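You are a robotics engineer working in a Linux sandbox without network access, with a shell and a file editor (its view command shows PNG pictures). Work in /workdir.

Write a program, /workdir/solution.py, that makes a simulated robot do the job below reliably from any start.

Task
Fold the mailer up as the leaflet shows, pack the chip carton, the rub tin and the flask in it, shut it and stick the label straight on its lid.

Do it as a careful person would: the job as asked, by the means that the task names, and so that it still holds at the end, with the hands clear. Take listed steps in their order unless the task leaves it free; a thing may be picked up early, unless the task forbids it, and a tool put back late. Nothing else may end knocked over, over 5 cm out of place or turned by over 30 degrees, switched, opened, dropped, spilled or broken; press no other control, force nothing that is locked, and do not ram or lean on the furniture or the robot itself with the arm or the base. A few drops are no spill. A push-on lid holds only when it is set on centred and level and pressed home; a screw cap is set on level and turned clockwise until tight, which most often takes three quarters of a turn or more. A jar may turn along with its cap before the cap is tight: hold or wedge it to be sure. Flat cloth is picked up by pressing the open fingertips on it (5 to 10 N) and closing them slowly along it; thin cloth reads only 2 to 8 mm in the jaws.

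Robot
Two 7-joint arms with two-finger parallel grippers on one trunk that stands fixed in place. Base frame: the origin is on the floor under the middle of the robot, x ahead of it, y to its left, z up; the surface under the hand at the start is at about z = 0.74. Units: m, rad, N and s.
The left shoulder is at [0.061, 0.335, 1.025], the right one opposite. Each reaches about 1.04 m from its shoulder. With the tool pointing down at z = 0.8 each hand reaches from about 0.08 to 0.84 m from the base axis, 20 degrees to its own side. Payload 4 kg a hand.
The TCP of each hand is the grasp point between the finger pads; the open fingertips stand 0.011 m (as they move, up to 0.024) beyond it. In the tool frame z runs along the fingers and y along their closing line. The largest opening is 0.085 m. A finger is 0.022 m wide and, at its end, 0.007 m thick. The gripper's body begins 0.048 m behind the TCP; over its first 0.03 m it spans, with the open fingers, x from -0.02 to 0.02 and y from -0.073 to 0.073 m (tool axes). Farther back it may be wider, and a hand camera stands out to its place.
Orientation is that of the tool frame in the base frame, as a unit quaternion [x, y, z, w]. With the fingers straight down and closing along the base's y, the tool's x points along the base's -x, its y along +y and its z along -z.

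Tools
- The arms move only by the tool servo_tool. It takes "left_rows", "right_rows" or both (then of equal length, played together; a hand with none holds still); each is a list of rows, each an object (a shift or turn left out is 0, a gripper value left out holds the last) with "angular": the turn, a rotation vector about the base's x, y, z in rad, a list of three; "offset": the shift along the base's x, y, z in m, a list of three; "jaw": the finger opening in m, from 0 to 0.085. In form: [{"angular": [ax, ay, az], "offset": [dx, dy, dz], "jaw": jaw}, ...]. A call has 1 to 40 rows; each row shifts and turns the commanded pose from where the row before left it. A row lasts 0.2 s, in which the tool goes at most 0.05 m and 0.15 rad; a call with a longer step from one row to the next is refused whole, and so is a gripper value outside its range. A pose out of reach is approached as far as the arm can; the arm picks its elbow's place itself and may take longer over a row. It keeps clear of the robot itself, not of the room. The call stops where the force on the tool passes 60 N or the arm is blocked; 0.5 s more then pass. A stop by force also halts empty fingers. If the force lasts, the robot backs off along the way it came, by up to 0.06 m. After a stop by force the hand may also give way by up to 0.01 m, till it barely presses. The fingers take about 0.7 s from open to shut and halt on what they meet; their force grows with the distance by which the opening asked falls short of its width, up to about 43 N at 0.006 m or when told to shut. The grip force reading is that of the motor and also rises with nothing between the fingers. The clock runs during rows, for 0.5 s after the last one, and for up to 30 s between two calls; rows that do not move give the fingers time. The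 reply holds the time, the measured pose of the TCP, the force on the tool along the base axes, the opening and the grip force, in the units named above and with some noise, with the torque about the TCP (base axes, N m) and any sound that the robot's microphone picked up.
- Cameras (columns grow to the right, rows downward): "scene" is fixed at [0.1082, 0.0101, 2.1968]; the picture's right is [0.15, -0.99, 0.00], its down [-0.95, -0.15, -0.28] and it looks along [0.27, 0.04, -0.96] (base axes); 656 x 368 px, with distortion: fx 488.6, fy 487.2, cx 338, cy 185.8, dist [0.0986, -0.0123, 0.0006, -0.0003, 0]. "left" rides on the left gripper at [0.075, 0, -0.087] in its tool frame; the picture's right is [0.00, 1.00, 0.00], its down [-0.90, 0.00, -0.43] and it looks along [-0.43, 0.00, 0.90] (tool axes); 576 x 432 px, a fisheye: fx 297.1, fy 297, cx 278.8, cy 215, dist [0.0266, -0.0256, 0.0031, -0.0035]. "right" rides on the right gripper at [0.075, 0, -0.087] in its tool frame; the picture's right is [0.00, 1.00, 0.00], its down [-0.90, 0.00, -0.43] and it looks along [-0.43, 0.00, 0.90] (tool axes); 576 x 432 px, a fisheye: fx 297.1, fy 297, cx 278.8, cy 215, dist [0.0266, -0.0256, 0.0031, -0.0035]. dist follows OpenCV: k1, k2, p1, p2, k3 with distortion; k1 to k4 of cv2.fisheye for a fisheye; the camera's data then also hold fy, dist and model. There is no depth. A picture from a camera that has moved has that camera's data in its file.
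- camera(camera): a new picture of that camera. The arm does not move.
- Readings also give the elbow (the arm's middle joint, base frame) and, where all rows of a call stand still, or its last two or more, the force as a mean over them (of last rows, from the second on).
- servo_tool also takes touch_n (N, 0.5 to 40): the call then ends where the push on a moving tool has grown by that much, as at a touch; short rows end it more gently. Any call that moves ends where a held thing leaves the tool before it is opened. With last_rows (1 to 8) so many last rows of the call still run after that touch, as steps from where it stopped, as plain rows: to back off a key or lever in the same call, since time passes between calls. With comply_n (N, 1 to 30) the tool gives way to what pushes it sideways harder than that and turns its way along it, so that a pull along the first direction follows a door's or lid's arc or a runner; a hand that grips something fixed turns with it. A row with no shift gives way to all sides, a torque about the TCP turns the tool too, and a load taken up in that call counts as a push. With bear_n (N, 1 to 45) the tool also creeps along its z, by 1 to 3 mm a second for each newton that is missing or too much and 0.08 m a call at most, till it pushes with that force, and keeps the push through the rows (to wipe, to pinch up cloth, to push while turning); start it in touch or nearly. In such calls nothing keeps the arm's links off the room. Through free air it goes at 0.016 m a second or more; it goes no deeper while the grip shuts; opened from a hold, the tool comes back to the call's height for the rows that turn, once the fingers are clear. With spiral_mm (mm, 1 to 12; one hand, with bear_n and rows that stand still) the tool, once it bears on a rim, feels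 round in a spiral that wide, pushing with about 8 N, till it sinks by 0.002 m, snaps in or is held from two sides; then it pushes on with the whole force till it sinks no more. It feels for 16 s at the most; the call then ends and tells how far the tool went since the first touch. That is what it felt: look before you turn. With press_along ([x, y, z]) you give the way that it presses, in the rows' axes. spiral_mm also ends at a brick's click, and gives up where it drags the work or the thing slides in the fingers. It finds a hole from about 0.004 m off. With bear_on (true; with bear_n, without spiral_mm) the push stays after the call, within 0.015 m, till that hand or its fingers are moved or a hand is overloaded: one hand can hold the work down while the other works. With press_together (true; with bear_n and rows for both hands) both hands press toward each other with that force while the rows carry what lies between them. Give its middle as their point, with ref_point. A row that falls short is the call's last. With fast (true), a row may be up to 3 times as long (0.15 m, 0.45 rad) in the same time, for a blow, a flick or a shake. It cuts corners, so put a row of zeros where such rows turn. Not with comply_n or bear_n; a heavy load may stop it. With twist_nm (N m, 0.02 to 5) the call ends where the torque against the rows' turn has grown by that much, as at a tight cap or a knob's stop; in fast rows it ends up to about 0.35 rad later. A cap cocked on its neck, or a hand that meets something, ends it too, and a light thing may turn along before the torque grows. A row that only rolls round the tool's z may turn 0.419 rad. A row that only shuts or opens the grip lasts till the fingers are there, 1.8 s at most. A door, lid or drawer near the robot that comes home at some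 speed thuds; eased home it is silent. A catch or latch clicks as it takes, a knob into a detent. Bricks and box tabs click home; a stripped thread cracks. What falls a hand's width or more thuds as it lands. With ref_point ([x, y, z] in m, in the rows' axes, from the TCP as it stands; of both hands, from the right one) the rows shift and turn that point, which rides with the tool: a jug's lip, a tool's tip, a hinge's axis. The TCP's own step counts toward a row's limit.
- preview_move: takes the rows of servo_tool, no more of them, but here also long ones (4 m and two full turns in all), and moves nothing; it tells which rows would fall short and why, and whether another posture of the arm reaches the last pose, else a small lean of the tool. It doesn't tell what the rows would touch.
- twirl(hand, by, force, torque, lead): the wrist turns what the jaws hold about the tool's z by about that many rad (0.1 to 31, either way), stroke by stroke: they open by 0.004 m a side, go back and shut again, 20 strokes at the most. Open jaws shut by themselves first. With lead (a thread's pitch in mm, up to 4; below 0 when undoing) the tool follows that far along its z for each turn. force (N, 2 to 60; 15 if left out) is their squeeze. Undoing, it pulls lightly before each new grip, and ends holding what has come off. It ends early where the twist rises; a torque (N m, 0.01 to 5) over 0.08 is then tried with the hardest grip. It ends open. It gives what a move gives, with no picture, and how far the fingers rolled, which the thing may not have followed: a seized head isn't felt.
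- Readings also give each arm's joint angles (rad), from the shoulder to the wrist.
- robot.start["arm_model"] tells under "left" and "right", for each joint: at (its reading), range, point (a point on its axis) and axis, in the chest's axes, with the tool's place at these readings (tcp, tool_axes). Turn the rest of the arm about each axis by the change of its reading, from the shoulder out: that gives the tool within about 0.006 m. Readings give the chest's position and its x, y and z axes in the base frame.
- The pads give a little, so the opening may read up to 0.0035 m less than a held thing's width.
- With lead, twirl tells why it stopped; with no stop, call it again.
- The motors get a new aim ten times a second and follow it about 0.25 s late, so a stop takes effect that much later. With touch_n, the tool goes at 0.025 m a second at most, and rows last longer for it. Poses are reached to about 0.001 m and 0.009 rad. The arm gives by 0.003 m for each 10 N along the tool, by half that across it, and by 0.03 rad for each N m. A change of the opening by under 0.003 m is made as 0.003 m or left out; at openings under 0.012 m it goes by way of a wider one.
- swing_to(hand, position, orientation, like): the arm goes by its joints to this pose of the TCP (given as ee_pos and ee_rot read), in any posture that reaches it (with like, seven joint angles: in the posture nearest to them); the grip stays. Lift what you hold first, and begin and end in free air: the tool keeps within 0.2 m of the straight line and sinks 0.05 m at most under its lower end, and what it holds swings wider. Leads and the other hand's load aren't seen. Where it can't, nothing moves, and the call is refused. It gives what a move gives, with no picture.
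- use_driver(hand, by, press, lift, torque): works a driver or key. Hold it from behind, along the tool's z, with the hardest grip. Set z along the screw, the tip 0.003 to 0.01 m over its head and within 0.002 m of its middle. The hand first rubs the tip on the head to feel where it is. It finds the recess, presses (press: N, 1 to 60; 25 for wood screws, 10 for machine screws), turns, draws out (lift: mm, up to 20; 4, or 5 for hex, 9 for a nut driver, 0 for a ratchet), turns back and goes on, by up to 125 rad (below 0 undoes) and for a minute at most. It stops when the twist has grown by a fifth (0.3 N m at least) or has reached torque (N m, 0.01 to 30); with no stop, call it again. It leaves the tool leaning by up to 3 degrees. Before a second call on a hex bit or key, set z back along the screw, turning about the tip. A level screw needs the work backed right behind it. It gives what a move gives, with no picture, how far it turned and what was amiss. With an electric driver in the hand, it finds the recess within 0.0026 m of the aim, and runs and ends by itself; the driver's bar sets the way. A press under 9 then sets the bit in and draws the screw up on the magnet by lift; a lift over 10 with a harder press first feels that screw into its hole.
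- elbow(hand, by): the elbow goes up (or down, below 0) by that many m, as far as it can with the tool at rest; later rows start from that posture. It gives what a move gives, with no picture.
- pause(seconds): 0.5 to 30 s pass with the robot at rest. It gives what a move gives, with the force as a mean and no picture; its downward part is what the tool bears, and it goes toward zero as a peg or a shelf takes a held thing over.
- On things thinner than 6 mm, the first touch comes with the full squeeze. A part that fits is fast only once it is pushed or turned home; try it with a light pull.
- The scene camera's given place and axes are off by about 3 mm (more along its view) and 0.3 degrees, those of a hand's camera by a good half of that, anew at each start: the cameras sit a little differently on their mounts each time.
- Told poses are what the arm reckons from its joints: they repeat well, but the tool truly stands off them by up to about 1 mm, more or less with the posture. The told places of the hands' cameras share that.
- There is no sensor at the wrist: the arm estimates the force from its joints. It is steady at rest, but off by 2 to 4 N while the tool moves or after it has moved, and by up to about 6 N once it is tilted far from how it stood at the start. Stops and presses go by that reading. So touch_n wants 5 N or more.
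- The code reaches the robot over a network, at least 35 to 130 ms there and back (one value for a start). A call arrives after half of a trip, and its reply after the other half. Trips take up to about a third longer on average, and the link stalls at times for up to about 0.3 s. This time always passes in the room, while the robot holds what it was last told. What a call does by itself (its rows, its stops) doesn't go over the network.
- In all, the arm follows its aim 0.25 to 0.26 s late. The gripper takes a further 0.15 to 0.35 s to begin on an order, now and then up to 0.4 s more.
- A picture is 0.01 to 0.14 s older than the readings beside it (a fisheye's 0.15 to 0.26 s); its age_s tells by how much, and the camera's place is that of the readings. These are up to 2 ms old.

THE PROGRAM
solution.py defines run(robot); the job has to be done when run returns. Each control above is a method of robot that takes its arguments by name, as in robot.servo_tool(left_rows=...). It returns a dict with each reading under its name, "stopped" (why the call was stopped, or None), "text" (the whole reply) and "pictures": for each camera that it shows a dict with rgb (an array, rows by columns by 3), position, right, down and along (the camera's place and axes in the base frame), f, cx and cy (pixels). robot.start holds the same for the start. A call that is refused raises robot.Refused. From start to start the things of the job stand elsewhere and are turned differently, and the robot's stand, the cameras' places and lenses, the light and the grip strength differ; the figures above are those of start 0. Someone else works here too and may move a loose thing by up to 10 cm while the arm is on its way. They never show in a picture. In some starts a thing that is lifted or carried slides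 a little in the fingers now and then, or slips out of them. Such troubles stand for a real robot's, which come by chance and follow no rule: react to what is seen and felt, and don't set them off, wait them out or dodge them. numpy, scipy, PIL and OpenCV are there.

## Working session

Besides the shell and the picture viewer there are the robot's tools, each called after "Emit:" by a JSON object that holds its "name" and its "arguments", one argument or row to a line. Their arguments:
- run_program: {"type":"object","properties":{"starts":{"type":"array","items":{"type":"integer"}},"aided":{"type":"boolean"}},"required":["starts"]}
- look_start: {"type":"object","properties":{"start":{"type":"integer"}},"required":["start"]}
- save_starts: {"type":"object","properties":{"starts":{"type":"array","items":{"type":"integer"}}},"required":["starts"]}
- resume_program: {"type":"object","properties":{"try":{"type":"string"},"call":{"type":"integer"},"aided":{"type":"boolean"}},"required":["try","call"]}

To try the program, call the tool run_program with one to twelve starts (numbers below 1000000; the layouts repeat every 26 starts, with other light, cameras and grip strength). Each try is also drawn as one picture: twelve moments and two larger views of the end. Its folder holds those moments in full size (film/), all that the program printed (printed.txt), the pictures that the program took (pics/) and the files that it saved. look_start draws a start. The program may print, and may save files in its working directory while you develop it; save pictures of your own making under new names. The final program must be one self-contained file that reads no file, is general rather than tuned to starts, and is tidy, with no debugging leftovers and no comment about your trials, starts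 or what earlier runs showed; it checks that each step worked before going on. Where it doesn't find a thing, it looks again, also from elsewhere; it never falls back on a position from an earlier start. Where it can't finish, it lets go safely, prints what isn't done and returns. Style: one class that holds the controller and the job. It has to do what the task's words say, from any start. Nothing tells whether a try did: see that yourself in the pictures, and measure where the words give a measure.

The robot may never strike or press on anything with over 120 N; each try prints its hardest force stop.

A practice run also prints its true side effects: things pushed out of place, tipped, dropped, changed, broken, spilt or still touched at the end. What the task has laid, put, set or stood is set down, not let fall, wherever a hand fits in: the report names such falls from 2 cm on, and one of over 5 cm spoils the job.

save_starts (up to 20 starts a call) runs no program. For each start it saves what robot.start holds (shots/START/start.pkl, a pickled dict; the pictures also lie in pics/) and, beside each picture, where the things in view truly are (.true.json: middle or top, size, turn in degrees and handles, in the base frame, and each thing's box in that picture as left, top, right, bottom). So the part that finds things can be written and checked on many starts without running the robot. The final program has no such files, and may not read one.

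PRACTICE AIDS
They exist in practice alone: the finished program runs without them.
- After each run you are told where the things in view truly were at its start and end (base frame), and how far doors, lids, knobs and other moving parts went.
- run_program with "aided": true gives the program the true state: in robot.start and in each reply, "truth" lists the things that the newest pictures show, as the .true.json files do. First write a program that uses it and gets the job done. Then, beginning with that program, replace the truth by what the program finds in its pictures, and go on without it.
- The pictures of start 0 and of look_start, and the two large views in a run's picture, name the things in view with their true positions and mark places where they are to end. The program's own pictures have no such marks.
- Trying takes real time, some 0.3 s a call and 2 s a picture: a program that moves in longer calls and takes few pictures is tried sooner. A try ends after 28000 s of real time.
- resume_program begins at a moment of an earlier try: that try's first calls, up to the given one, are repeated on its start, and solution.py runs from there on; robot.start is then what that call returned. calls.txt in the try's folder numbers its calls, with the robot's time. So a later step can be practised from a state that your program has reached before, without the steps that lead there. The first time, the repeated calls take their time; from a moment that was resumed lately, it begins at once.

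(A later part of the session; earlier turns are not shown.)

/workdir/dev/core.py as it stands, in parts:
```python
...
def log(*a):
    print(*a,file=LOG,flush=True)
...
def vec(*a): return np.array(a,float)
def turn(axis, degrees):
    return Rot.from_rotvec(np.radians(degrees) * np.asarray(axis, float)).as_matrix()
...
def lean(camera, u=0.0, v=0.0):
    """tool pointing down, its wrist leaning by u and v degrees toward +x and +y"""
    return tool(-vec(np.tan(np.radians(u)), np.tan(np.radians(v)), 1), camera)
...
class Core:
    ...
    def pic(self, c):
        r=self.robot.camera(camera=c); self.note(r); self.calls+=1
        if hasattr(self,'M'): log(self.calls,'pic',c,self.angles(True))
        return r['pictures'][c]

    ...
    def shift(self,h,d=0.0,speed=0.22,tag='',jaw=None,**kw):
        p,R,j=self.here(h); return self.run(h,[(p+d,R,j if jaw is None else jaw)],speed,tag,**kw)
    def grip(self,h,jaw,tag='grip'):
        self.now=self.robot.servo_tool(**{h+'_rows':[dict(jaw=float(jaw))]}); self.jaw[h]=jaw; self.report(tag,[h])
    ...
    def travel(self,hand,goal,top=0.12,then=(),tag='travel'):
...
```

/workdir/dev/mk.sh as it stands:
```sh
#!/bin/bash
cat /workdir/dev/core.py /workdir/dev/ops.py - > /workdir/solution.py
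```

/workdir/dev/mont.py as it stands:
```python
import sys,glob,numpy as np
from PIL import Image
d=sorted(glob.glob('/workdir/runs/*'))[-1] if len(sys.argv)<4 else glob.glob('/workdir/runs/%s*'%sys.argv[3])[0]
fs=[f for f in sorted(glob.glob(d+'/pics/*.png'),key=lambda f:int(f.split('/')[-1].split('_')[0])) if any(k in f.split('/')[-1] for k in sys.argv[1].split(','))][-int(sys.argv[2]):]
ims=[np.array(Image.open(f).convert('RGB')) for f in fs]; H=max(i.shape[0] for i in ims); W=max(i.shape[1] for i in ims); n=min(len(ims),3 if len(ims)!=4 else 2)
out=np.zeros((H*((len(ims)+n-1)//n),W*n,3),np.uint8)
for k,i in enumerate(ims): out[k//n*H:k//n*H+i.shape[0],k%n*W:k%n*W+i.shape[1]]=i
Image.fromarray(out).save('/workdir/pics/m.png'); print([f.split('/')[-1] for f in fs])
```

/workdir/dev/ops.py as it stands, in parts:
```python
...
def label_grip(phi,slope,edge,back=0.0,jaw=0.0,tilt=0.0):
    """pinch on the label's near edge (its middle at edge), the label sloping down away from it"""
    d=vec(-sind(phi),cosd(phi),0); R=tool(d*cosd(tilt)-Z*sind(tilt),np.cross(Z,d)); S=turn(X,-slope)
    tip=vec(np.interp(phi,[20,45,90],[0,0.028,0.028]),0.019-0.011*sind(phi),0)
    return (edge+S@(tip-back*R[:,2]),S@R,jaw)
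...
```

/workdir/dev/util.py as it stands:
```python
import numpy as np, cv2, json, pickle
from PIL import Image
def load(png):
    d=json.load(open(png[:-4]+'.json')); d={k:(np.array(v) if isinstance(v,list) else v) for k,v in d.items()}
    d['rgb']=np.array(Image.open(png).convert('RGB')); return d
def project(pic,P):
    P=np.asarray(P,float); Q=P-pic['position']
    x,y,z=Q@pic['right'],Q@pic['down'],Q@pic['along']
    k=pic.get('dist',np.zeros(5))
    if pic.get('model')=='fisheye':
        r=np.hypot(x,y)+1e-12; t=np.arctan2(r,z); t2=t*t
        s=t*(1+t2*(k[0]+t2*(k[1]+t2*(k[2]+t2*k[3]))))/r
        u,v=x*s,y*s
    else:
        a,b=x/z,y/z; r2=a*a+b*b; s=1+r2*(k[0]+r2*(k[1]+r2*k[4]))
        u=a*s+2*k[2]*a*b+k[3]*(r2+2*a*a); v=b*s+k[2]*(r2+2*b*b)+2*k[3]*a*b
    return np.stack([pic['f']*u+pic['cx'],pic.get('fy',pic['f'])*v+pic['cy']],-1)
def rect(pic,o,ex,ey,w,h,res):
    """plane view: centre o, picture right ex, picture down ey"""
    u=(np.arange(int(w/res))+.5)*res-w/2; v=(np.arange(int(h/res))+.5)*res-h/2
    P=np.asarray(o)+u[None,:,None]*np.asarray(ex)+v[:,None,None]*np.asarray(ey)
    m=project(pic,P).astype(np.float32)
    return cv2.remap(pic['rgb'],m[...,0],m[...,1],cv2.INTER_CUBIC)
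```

Emit:
{"name": "resume_program", "arguments": {
  "try": "047_start17",
  "call": 264,
  "aided": true
}}

```text
start 17: the program ran to its end; ended at 615 s after 19 calls; force stops 0; side effects: wm label is still touched; picture: runs/051_start17/film.png
truly, at the start (base frame, m): mailer middle [0.435, 0.029, 0.741], turned -86.0 degrees; chip carton middle [0.531, 0.374, 0.748], turned 33.0 degrees; mailer inside top [0.439, 0.03, 0.743], turned -86.0 degrees; rub tin middle [0.609, 0.51, 0.748], turned 135.0 degrees; flask middle [0.698, 0.334, 0.748], turned 78.0 degrees; label middle [0.462, -0.363, 0.815], turned -58.0 degrees; mailer left inner wall middle [0.419, 0.24, 0.741], turned to 0.0 degrees (shut 90.0, open 0.0); mailer left wall top middle [0.421, 0.202, 0.741], turned to 0.0 degrees (shut 90.0, open 0.0); mailer left outer wall middle [0.424, 0.163, 0.741], turned to -0.0 degrees (shut 90.0, open 0.0); mailer left back ear middle [0.518, 0.158, 0.741], turned to 0.0 degrees (shut 90.0, open 0.0); mailer right outer wall middle [0.445, -0.104, 0.741], turned to -0.0 degrees (shut 90.0, open 0.0); mailer right wall top middle [0.448, -0.143, 0.741], turned to 0.0 degrees (shut 90.0, open 0.0); mailer right inner wall middle [0.451, -0.181, 0.741], turned to 0.0 degrees (shut 90.0, open 0.0); mailer right back ear middle [0.537, -0.085, 0.741], turned to 0.0 degrees (shut 90.0, open 0.0); mailer left front ear middle [0.333, 0.143, 0.741], turned to -0.0 degrees (shut 90.0, open 0.0); mailer right front ear middle [0.351, -0.099, 0.741], turned to -0.0 degrees (shut 90.0, open 0.0)
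truly, at the end (base frame, m): label middle [0.544, 0.003, 0.872], turned -80.0 degrees; mailer left wall top middle [0.541, 0.125, 0.813], turned to 81.8 degrees (shut 90.0, open 0.0); mailer left lid wing middle [0.542, 0.112, 0.784], turned to 100.2 degrees (shut 90.0, open 0.0); mailer left outer wall middle [0.541, 0.128, 0.777], turned to 89.7 degrees (shut 90.0, open 0.0); mailer left inner wall middle [0.541, 0.121, 0.779], turned to 97.5 degrees (shut 90.0, open 0.0); mailer right wall top middle [0.541, -0.065, 0.813], turned to 81.8 degrees (shut 90.0, open 0.0); mailer lid middle [0.542, 0.03, 0.81], turned to 91.1 degrees (shut 90.0, open 0.0); mailer right front ear middle [0.508, -0.065, 0.776], turned to 89.5 degrees (shut 90.0, open 0.0); mailer right inner wall middle [0.541, -0.062, 0.779], turned to 97.5 degrees (shut 90.0, open 0.0); mailer right outer wall middle [0.541, -0.069, 0.777], turned to 89.7 degrees (shut 90.0, open 0.0); mailer front wall middle [0.482, 0.03, 0.777], turned to 89.3 degrees (shut 90.0, open 0.0); mailer tuck flap middle [0.485, 0.03, 0.776], turned to 88.5 degrees (shut 90.0, open 0.0); mailer back wall middle [0.6, 0.03, 0.777], turned to 91.1 degrees (shut 90.0, open 0.0); label feeder middle [0.488, -0.346, 0.777], turned -55.0 degrees; leaflet middle [0.94, 0.088, 0.873], turned -87.0 degrees
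truly, parts that move: mailer left inner wall turns from 90 (shut) to 0 (open) degrees: 0 at the start, 0 to 97.5 on the way, 97.5 at the end; mailer left wall top turns from 90 (shut) to 0 (open) degrees: 0 at the start, 0 to 81.8 on the way, 81.8 at the end; mailer left outer wall turns from 90 (shut) to 0 (open) degrees: -0 at the start, -0 to 89.7 on the way, 89.7 at the end; mailer left back ear turns from 90 (shut) to 0 (open) degrees: 0 at the start, 0 to 0 on the way, 0 at the end; mailer right outer wall turns from 90 (shut) to 0 (open) degrees: -0 at the start, -0 to 89.7 on the way, 89.7 at the end; mailer right wall top turns from 90 (shut) to 0 (open) degrees: 0 at the start, 0 to 81.8 on the way, 81.8 at the end; mailer right inner wall turns from 90 (shut) to 0 (open) degrees: 0 at the start, 0 to 97.5 on the way, 97.5 at the end; mailer right back ear turns from 90 (shut) to 0 (open) degrees: 0 at the start, 0 to 0 on the way, 0 at the end
```

```bash
cd /workdir && dev/L; python dev/mont.py right,left 4
```

```text
/workdir/runs/051_start17
2 pic right bw=91 fw=89 lfe=90 liw=98 llw=100 low=90 lwt=82 l=91 riw=98 row=90 rwt=82 tf=88
3 571s travel l(-250,-100,200) e(0,-0,0) F(0,1,-2)  | 
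   q 0.6,0.3,0.6,1.8,-0.2,1.1,-1.5 sw-10
   cost 0.29, via rest 0.00 sw26
4 575s to rest r(270,-41,170) e(1,-1,0) F(-1,0,-0)  | M?(-277,294,0) y-35 t0
5 579s swing r(270,-40,170) e(-0,0,0) F(-0,-0,0)  | M?(-277,294,0) y-35 t0
6 584s travel r(48,-66,81) e(-0,1,0) F(-2,-2,4) o24  | M?(-277,294,0) y-35 t0
   q -1.3,1.4,-0.6,1.5,-0.4,1.4,-2.2 sw36
7 586s  r(22,-36,76) e(-0,0,1) F(-3,-1,3) o24  | M?(-277,294,0) y-35 t0
8 pic right bw=91 fw=89 lfe=90 liw=98 llw=100 low=90 lwt=82 l=91 riw=98 row=90 rwt=82 tf=88 M?(-277,294,0) y-35 t0
9 587s grip r(22,-35,78) e(0,1,2) F(-2,-3,7)  | M?(-277,294,0) y-35 t0
{'name': 'label', 'centre': [0.459, -0.366, 0.818], 'size': [0.092, 0.096, 0.0], 'yaw': -55.0, 'tilt': 0, 'foot_top_z': [0.815, 0.821]}
10 589s peel r(23,-32,98) e(0,-0,1) F(-2,-1,0)  | M?(-277,294,0) y-35 t0
11 pic scene bw=91 fw=89 lfe=90 liw=98 llw=100 low=90 lwt=82 l=91 riw=98 row=90 rwt=82 tf=88 M?(-277,294,0) y-35 t0
{'name': 'label', 'centre': [0.461, -0.365, 0.83], 'size': [0.092, 0.096, 0.0], 'yaw': -55.0, 'tilt': 17, 'foot_top_z': [0.815, 0.845]}
12 592s peel r(23,-18,158) e(0,0,-0) F(-2,-1,0)  | M?(-277,294,0) y-35 t0
13 pic scene bw=91 fw=89 lfe=90 liw=98 llw=100 low=90 lwt=82 l=91 riw=98 row=90 rwt=82 tf=88 M?(-277,294,0) y-35 t0
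14 pic right bw=91 fw=89 lfe=90 liw=98 llw=100 low=90 lwt=82 l=91 riw=98 row=90 rwt=82 tf=88 M?(-277,294,0) y-35 t0
{'name': 'label', 'centre': [0.466, -0.361, 0.874], 'size': [0.092, 0.096, 0.0], 'yaw': -56.0, 'tilt': 42, 'foot_top_z': [0.841, 0.906]} {'name': 'label feeder', 'centre': [0.488, -0.346, 0.777], 'size': [0.12, 0.118, 0.075], 'yaw': -55.0, 'tilt': 0, 'foot_top_z': [0.74, 0.815]}
   cost 0.25, via rest 0.00 sw25
15 601s to rest r(270,-40,170) e(-0,0,-0) F(-1,-0,-0)  | 
16 606s swing r(270,-40,170) e(0,0,-0) F(-0,-1,1)  | 
17 609s travel r(48,-20,164) e(0,0,1) F(-1,-1,2)  | 
   q -0.1,0.8,-0.7,2.4,0.1,-0.9,1.7 sw28
18 615s travel l(-99,1,120) e(0,1,0) F(-1,3,3)  | 
   q -0.4,0.8,-0.4,1.7,-0.8,0.9,2.2 sw18
19 pic left bw=91 fw=89 lfe=90? liw=98 llw=100 low=90 lwt=82 l=91 riw=98? row=90 rwt=82 tf=88
{'name': 'label', 'centre': [0.544, 0.003, 0.872], 'size': [0.092, 0.096, 0.0], 'yaw': -80.0, 'tilt': 46, 'foot_top_z': [0.833, 0.911]}
['319_right.png', '325_right.png', '331_right.png', '336_left.png']
```

View /workdir/pics/m.png

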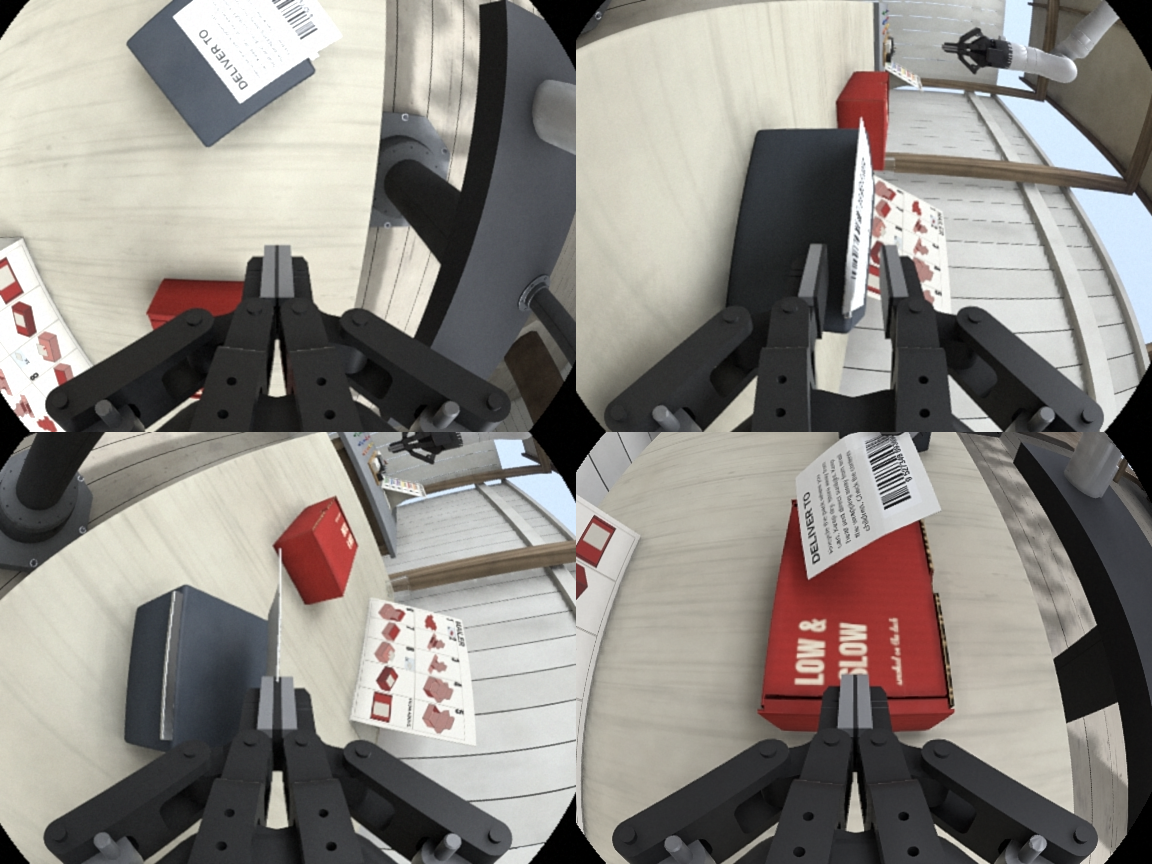

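```bash
cd /workdir && tail -1 runs/051_start17/calls.txt && dev/mk.sh <<'E'
def run(robot):
    c=Core(robot); c.C=vec(0.541,0.03,0.74); c.yaw=-90; c.M=turn(Z,-90); h='right'
    def G(slope,edge,**k):
        p,R,j=label_grip(40,slope,edge,**k); n=turn(X,-slope)@Z
        return p,turn(n,-10)@R,j
    def E(v,z): return vec(0.025,v,0.074+z)
    c.run(h,[G(35,E(-0.02,0.085))],0.05); c.pic('left'); log(c.T['label'])
    c.run(h,[G(35,E(-0.02,0.066))],0.03); c.pic('left'); log(c.T['label'])
    c.run(h,[G(35,E(-0.027,0.055)),G(33,E(-0.034,0.04)),G(30,E(-0.039,0.026))],0.03); c.pic('left'); log(c.T['label'])
    R=lean(-X,-25,0)
    c.travel('left',(vec(0.005,0.03,0.09),R,0.0),0.11); c.run('left',[(vec(0.005,0.03,0.068),R,0.0)],0.02,touch_n=6); log(c.T['label'])
    c.grip(h,0.014); c.pic(h); c.run(h,[G(30,E(-0.039,0.026),back=0.04,jaw=0.014)],0.02); c.pic(h); c.shift(h,vec(0.08,-0.03,0.05)); c.pic('left'); log(c.T['label'])
    c.shift('left',0.06*Z);c.pic('left'); log(c.T['label'])
E
python dev/dry.py 17
```

```text
283 614.9 s camera
```

Emit:
{"name": "resume_program", "arguments": {
  "try": "051_start17",
  "call": 283,
  "aided": true
}}

```text
start 17: the program crashed; ended at 632 s after 12 calls; force stops 0; side effects: none; picture: runs/052_start17/film.png
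truly, at the start (base frame, m): mailer middle [0.435, 0.029, 0.741], turned -86.0 degrees; chip carton middle [0.531, 0.374, 0.748], turned 33.0 degrees; mailer inside top [0.439, 0.03, 0.743], turned -86.0 degrees; rub tin middle [0.609, 0.51, 0.748], turned 135.0 degrees; flask middle [0.698, 0.334, 0.748], turned 78.0 degrees; label middle [0.462, -0.363, 0.815], turned -58.0 degrees; mailer left inner wall middle [0.419, 0.24, 0.741], turned to 0.0 degrees (shut 90.0, open 0.0); mailer left wall top middle [0.421, 0.202, 0.741], turned to 0.0 degrees (shut 90.0, open 0.0); mailer left outer wall middle [0.424, 0.163, 0.741], turned to -0.0 degrees (shut 90.0, open 0.0); mailer left back ear middle [0.518, 0.158, 0.741], turned to 0.0 degrees (shut 90.0, open 0.0); mailer right outer wall middle [0.445, -0.104, 0.741], turned to -0.0 degrees (shut 90.0, open 0.0); mailer right wall top middle [0.448, -0.143, 0.741], turned to 0.0 degrees (shut 90.0, open 0.0); mailer right inner wall middle [0.451, -0.181, 0.741], turned to 0.0 degrees (shut 90.0, open 0.0); mailer right back ear middle [0.537, -0.085, 0.741], turned to 0.0 degrees (shut 90.0, open 0.0); mailer left front ear middle [0.333, 0.143, 0.741], turned to -0.0 degrees (shut 90.0, open 0.0); mailer right front ear middle [0.351, -0.099, 0.741], turned to -0.0 degrees (shut 90.0, open 0.0)
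truly, at the end (base frame, m): mailer middle [0.541, 0.03, 0.741], turned -90.0 degrees; label middle [0.548, -0.001, 0.812], turned -100.0 degrees; mailer lid middle [0.541, 0.03, 0.81], turned to 91.3 degrees (shut 90.0, open 0.0); mailer back wall middle [0.599, 0.03, 0.777], turned to 91.0 degrees (shut 90.0, open 0.0); mailer right wall top middle [0.541, -0.066, 0.813], turned to 81.9 degrees (shut 90.0, open 0.0); mailer right inner wall middle [0.541, -0.062, 0.779], turned to 97.5 degrees (shut 90.0, open 0.0); mailer right outer wall middle [0.541, -0.069, 0.777], turned to 89.7 degrees (shut 90.0, open 0.0); mailer left wall top middle [0.541, 0.125, 0.813], turned to 81.8 degrees (shut 90.0, open 0.0); mailer left lid wing middle [0.542, 0.112, 0.784], turned to 100.1 degrees (shut 90.0, open 0.0); mailer front wall middle [0.482, 0.03, 0.777], turned to 89.3 degrees (shut 90.0, open 0.0); mailer tuck flap middle [0.485, 0.03, 0.776], turned to 88.4 degrees (shut 90.0, open 0.0); mailer left inner wall middle [0.541, 0.121, 0.779], turned to 97.5 degrees (shut 90.0, open 0.0); mailer left outer wall middle [0.541, 0.128, 0.777], turned to 89.7 degrees (shut 90.0, open 0.0); label feeder middle [0.488, -0.346, 0.777], turned -55.0 degrees; leaflet middle [0.94, 0.088, 0.873], turned -87.0 degrees
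truly, parts that move: mailer left inner wall turns from 90 (shut) to 0 (open) degrees: 0 at the start, 0 to 97.5 on the way, 97.5 at the end; mailer left wall top turns from 90 (shut) to 0 (open) degrees: 0 at the start, 0 to 81.8 on the way, 81.8 at the end; mailer left outer wall turns from 90 (shut) to 0 (open) degrees: -0 at the start, -0 to 89.7 on the way, 89.7 at the end; mailer left back ear turns from 90 (shut) to 0 (open) degrees: 0 at the start, 0 to 0 on the way, 0 at the end; mailer right outer wall turns from 90 (shut) to 0 (open) degrees: -0 at the start, -0 to 89.7 on the way, 89.7 at the end; mailer right wall top turns from 90 (shut) to 0 (open) degrees: 0 at the start, 0 to 81.9 on the way, 81.9 at the end; mailer right inner wall turns from 90 (shut) to 0 (open) degrees: 0 at the start, 0 to 97.5 on the way, 97.5 at the end; mailer right back ear turns from 90 (shut) to 0 (open) degrees: 0 at the start, 0 to 0 on the way, 0 at the end
Traceback (most recent call last):
  File "solution.py", line 522, in run
    c.grip(h,0.014); c.pic(h); c.run(h,[G(30,E(-0.039,0.026),back=0.04,jaw=0.014)],0.02); c.pic(h); c.shift(h,vec(0.08,-0.03,0.05)); c.pic('left'); log(c.T['label'])
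                               ~~~~~^^^^^^^^^^^^^^^^^^^^^^^^^^^^^^^^^^^^^^^^^^^^^^^^^^^^
  File "solution.py", line 176, in run
    def run(self,h,path,speed=0.22,tag='',**kw): return self.move({h:path},speed,tag=tag,**kw)
                                                        ~~~~~~~~~^^^^^^^^^^^^^^^^^^^^^^^^^^^^^
  File "solution.py", line 172, in move
    log(*[(h,self.now[h+'_joint angles']) for h in rows]); raise RuntimeError('reach')
                                                           ^^^^^^^^^^^^^^^^^^^^^^^^^^^
RuntimeError: reach
```

```bash
cd /workdir && dev/L | sed 's/pic .*//'; python dev/mont.py right,left 6
```

```text
/workdir/runs/052_start17
2 616s  r(47,-10,152) e(0,-0,-0) F(-0,-2,2)  | bw=91 fw=89 liw=98 llw=100 low=90 lwt=82 l=91 row=90 rwt=82 tf=88
3 
{'name': 'label', 'centre': [0.556, -0.003, 0.859], 'size': [0.092, 0.096, 0.0], 'yaw': -88.0, 'tilt': 47, 'foot_top_z': [0.817, 0.901]}
4 618s  r(47,-10,133) e(-0,-0,-1) F(-1,-1,2)  | 
5 
{'name': 'label', 'centre': [0.56, -0.001, 0.847], 'size': [0.092, 0.096, 0.0], 'yaw': -94.0, 'tilt': 40, 'foot_top_z': [0.811, 0.882]}
6 620s  r(47,-29,94) e(0,-0,-1) F(-1,1,4)  | 
7 
{'name': 'label', 'centre': [0.552, -0.001, 0.828], 'size': [0.092, 0.096, 0.0], 'yaw': -101.0, 'tilt': 14, 'foot_top_z': [0.814, 0.842]}
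8 626s travel l(5,30,90) e(-0,0,-0) F(-0,1,1)  | 
   q 0.6,0.8,0.4,1.5,-0.9,1.0,-1.3 sw-16
9 628s  l(5,30,80) e(0,0,12) F(-0,2,3) TOUCH | 
{'name': 'label', 'centre': [0.551, -0.001, 0.827], 'size': [0.092, 0.096, 0.0], 'yaw': -100.0, 'tilt': 18, 'foot_top_z': [0.813, 0.842]}
10 629s grip r(47,-28,93) e(0,0,-1) F(-1,-1,1) o14  | 
11 
12 632s  r(60,-40,100) e(-13,15,-9) F(-1,-1,2) o14  right hand out of reach, approached as far as the arm can: row 6 (row 6: joint 4 at its end (1 is at the shoulder); short by 0.003 m and 0.0 rad) | 
('right', [-0.14, 1.449, -1.152, 2.531, -0.223, -1.644, 2.449])
['338_left.png', '341_left.png', '343_left.png', '345_left.png', '349_right.png']
```

View /workdir/pics/m.png

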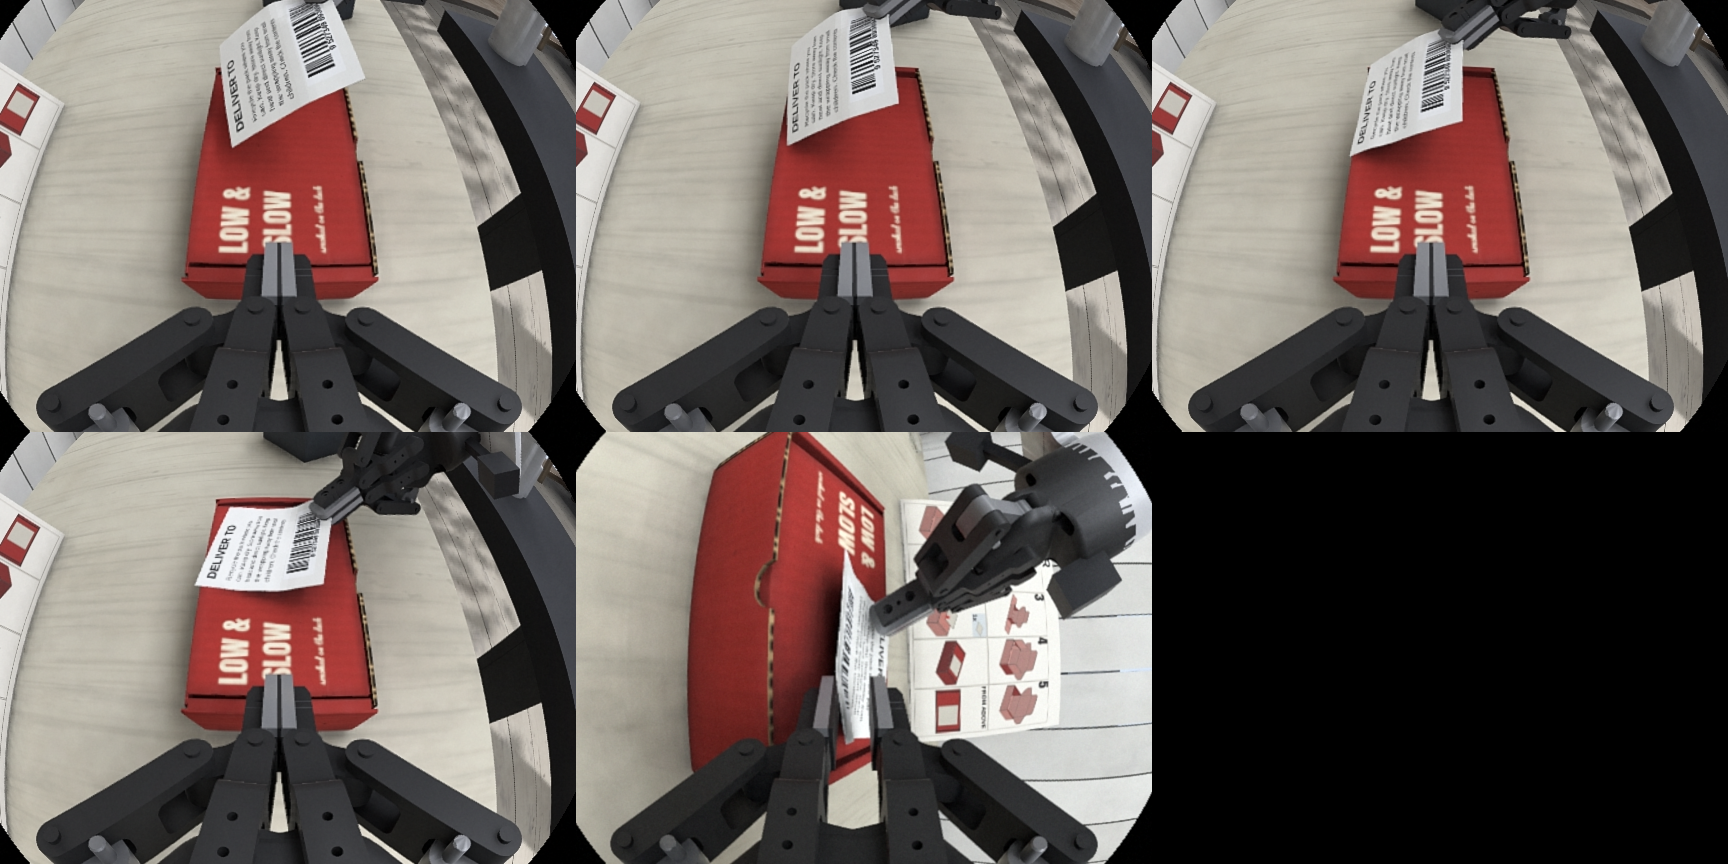

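Emit:
{"name": "save_starts", "arguments": {
  "starts": [104,131,158,185,212,239,266,293,320,347,374,401]
}}

```text
shots/104: start.pkl, pics/000_scene.true.json, pics/000_right.true.json, pics/000_left.true.json
shots/131: start.pkl, pics/000_scene.true.json, pics/000_right.true.json, pics/000_left.true.json
shots/158: start.pkl, pics/000_scene.true.json, pics/000_right.true.json, pics/000_left.true.json
shots/185: start.pkl, pics/000_scene.true.json, pics/000_right.true.json, pics/000_left.true.json
shots/212: start.pkl, pics/000_scene.true.json, pics/000_right.true.json, pics/000_left.true.json
shots/239: start.pkl, pics/000_scene.true.json, pics/000_right.true.json, pics/000_left.true.json
shots/266: start.pkl, pics/000_scene.true.json, pics/000_right.true.json, pics/000_left.true.json
shots/293: start.pkl, pics/000_scene.true.json, pics/000_right.true.json, pics/000_left.true.json
shots/320: start.pkl, pics/000_scene.true.json, pics/000_right.true.json, pics/000_left.true.json
shots/347: start.pkl, pics/000_scene.true.json, pics/000_right.true.json, pics/000_left.true.json
shots/374: start.pkl, pics/000_scene.true.json, pics/000_right.true.json, pics/000_left.true.json
shots/401: start.pkl, pics/000_scene.true.json, pics/000_right.true.json, pics/000_left.true.json
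```

```bash
cd /workdir && python - <<'E'
import sys; sys.path.insert(0,'dev')
from util import *
S=[104,131,158,185,212,239,266,293,320,347,374,401]
ims=[cv2.resize(np.array(Image.open(f'shots/{s}/pics/000_scene.png').convert('RGB')),(440,280),interpolation=cv2.INTER_AREA) for s in S]
Image.fromarray(np.vstack([np.hstack(ims[i:i+4]) for i in range(0,12,4)])).save('pics/m.png')
import glob
Z=set()
for s in S+list(range(26)):
    st=pickle.load(open(f'shots/{s}/start.pkl','rb')); T={}
    for c in ['scene','left','right']:
        for t in json.load(open(f'shots/{s}/pics/000_{c}.true.json'))['things']: T[t['name']]=t
    Z|={(n,tuple(t.get('size',()))) for n,t in T.items() if 'mailer ' not in n}
    if s in S: print(s,s%26,np.round(st['chest position'],3),[np.round(st[h+'_ee_pos'],2).tolist() for h in ('left','right')],T['mailer']['centre'],T['mailer']['yaw'],T['label']['centre'],st['pictures']['scene']['rgb'].shape)
print(Z)
E
```

```text
104 0 [ 0.    -0.     1.025] [[0.52, 0.54, 1.0], [0.38, 0.01, 1.04]] [0.407, 0.144, 0.741] -91.0 [0.418, -0.3, 0.815] (368, 656, 3)
131 1 [0.    0.    1.025] [[0.52, 0.29, 1.02], [0.54, -0.08, 1.01]] [0.512, 0.053, 0.741] -96.0 [0.659, -0.302, 0.815] (368, 656, 3)
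158 2 [ 0.    -0.     1.025] [[0.5, 0.38, 1.04], [0.45, -0.1, 1.07]] [0.511, -0.009, 0.741] -83.0 [0.493, -0.425, 0.815] (368, 656, 3)
185 3 [-0.    -0.     1.025] [[0.47, 0.28, 1.06], [0.51, -0.19, 1.02]] [0.424, -0.049, 0.741] -80.0 [0.606, -0.38, 0.815] (368, 656, 3)
212 4 [-0.     0.     1.025] [[0.48, 0.25, 1.01], [0.52, -0.17, 1.03]] [0.528, -0.062, 0.741] -130.0 [0.405, -0.372, 0.815] (368, 656, 3)
239 5 [-0.    -0.     1.025] [[0.5, 0.21, 1.03], [0.42, -0.19, 1.08]] [0.513, -0.046, 0.741] 46.0 [0.424, -0.419, 0.815] (368, 656, 3)
266 6 [ 0.    -0.     1.025] [[0.51, 0.42, 1.0], [0.46, -0.05, 1.01]] [0.455, 0.067, 0.741] -79.0 [0.492, -0.365, 0.815] (368, 656, 3)
293 7 [ 0.    -0.     1.025] [[0.52, 0.14, 1.0], [0.49, -0.23, 1.01]] [0.442, -0.174, 0.741] -111.0 [0.663, -0.434, 0.815] (368, 656, 3)
320 8 [ 0.    -0.     1.025] [[0.52, 0.35, 0.99], [0.37, -0.04, 1.08]] [0.512, 0.032, 0.741] -93.0 [0.459, -0.294, 0.815] (368, 656, 3)
347 9 [0.    0.    1.025] [[0.51, 0.37, 1.01], [0.46, -0.05, 1.0]] [0.371, 0.014, 0.741] -92.0 [0.373, -0.331, 0.815] (368, 656, 3)
374 10 [0.    0.    1.025] [[0.41, 0.48, 1.09], [0.37, -0.04, 1.08]] [0.454, 0.074, 0.741] -116.0 [0.504, -0.267, 0.815] (368, 656, 3)
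401 11 [0.    0.    1.025] [[0.54, 0.52, 1.01], [0.37, -0.05, 1.06]] [0.462, 0.023, 0.741] -74.0 [0.526, -0.292, 0.815] (368, 656, 3)
{('mailer', (0.196, 0.118, 0.003)), ('chip carton', (0.095, 0.052, 0.016)), ('rub tin', (0.091, 0.055, 0.016)), ('label feeder', (0.12, 0.118, 0.075)), ('flask', (0.099, 0.046, 0.016)), ('label', (0.092, 0.096, 0.0))}
```

View /workdir/pics/m.png

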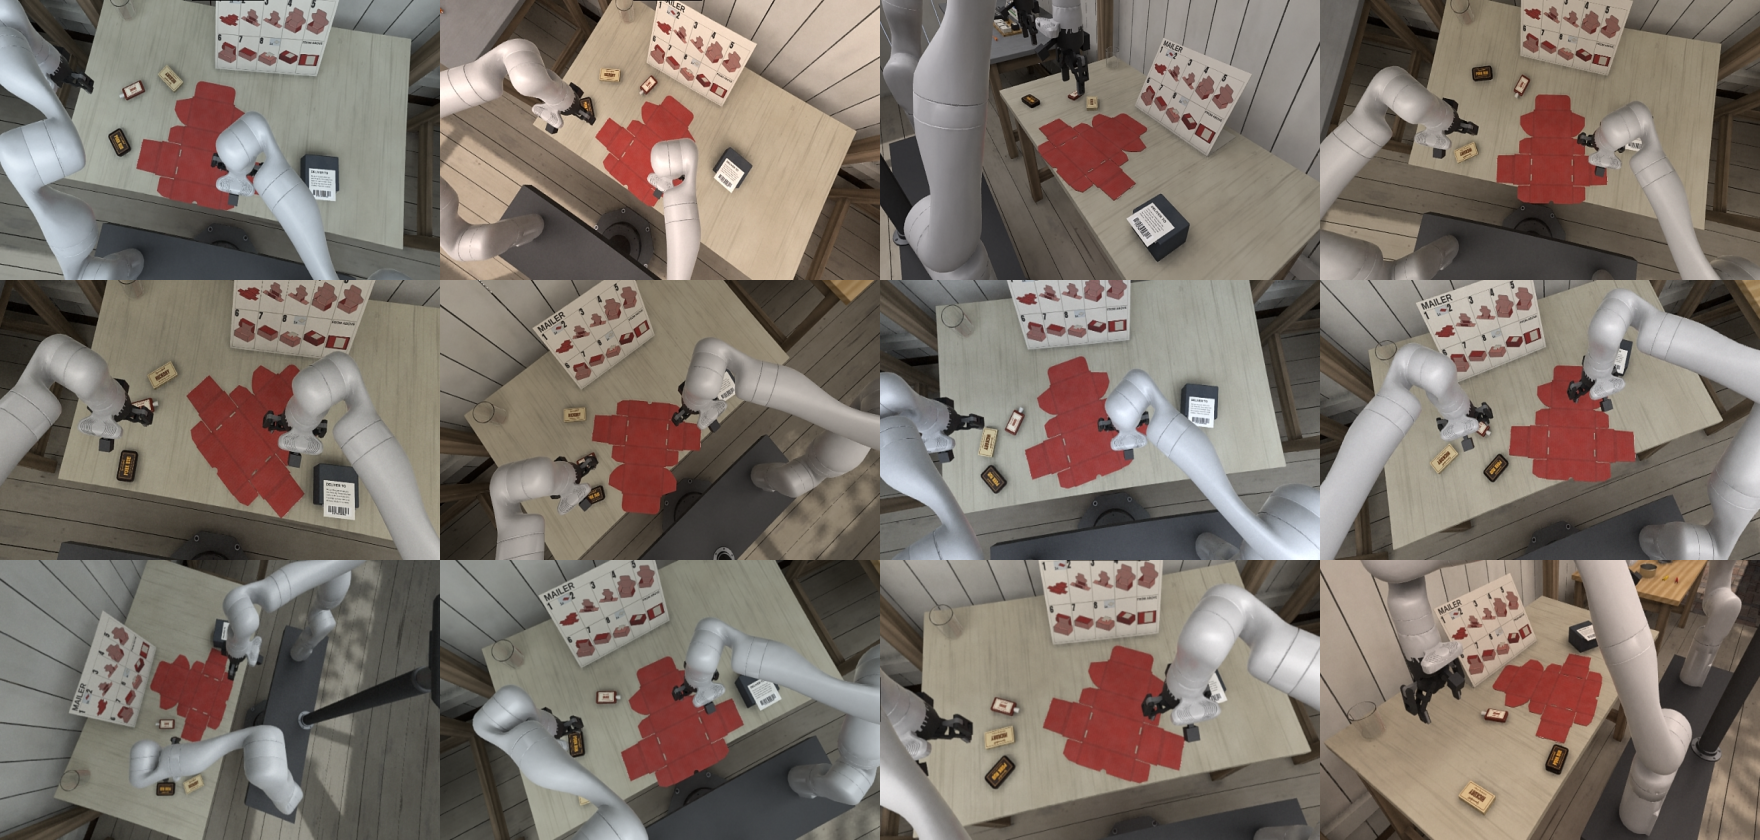

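```bash
cd /workdir && dev/mk.sh <<'E'
def run(robot):
    c=Core(robot); m=dict(c.T['mailer']); c.C=vec(0,0,0.74); c.M=np.eye(3); c.yaw=0; out=[]
    def pic(h,tag): p=c.pic(h); out.append((tag,h,p,{k:v for k,v in c.now.items() if k not in('pictures','truth')}))
    P=lambda y,cam,x=0.52,z=0.31:(vec(x,y,z),lean(cam),0.085)
    c.travel('right',P(-0.40,-Y),0.25); c.travel('left',P(0.17,-Y),0.25); pic('left','in'); pic('right','out')
    c.travel('left',P(0.48,Y),0.25); c.travel('right',P(-0.1,Y),0.25); pic('left','out'); pic('right','in')
    x,y=min(m['centre'][0],0.58),m['centre'][1]
    for h,s in (('right',-1),('left',1)):
        c.travel(h,P(y,-s*Y,x,0.2),0.2); pic(h,'c1'); c.travel(h,P(y,s*Y,x,0.2),0.2); pic(h,'c2'); c.travel(h,P(s*0.45,s*Y),0.25)
    pickle.dump((out,c.T),open('survey.pkl','wb'))
E
python dev/dry.py 23; grep -v '^[0-9]' /tmp/log.txt
```

```text
   q 0.0,0.4,0.2,1.3,-0.1,1.4,-1.3 sw-4
   cost 0.23, via rest 0.01 sw26
   q 0.3,0.4,-0.1,1.3,0.0,1.4,1.2 sw4
   q 0.1,0.5,0.6,1.3,-0.3,1.5,-1.0 sw-17
   q 0.2,0.5,-0.5,1.1,0.2,1.5,0.9 sw18
   q 0.5,0.9,-0.4,0.8,0.3,1.5,0.8 sw22
   q 0.7,0.9,0.2,0.8,-0.1,1.5,-2.1 sw-5
   q -0.1,0.4,0.3,1.3,-0.1,1.4,-1.2 sw-6
   q 0.4,0.8,-0.2,1.1,0.1,1.3,1.0 sw8
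   q 0.7,0.8,0.6,1.1,-0.4,1.4,-1.8 sw-22
   q 0.2,0.4,0.7,1.3,-0.3,1.5,-1.1 sw-18
```

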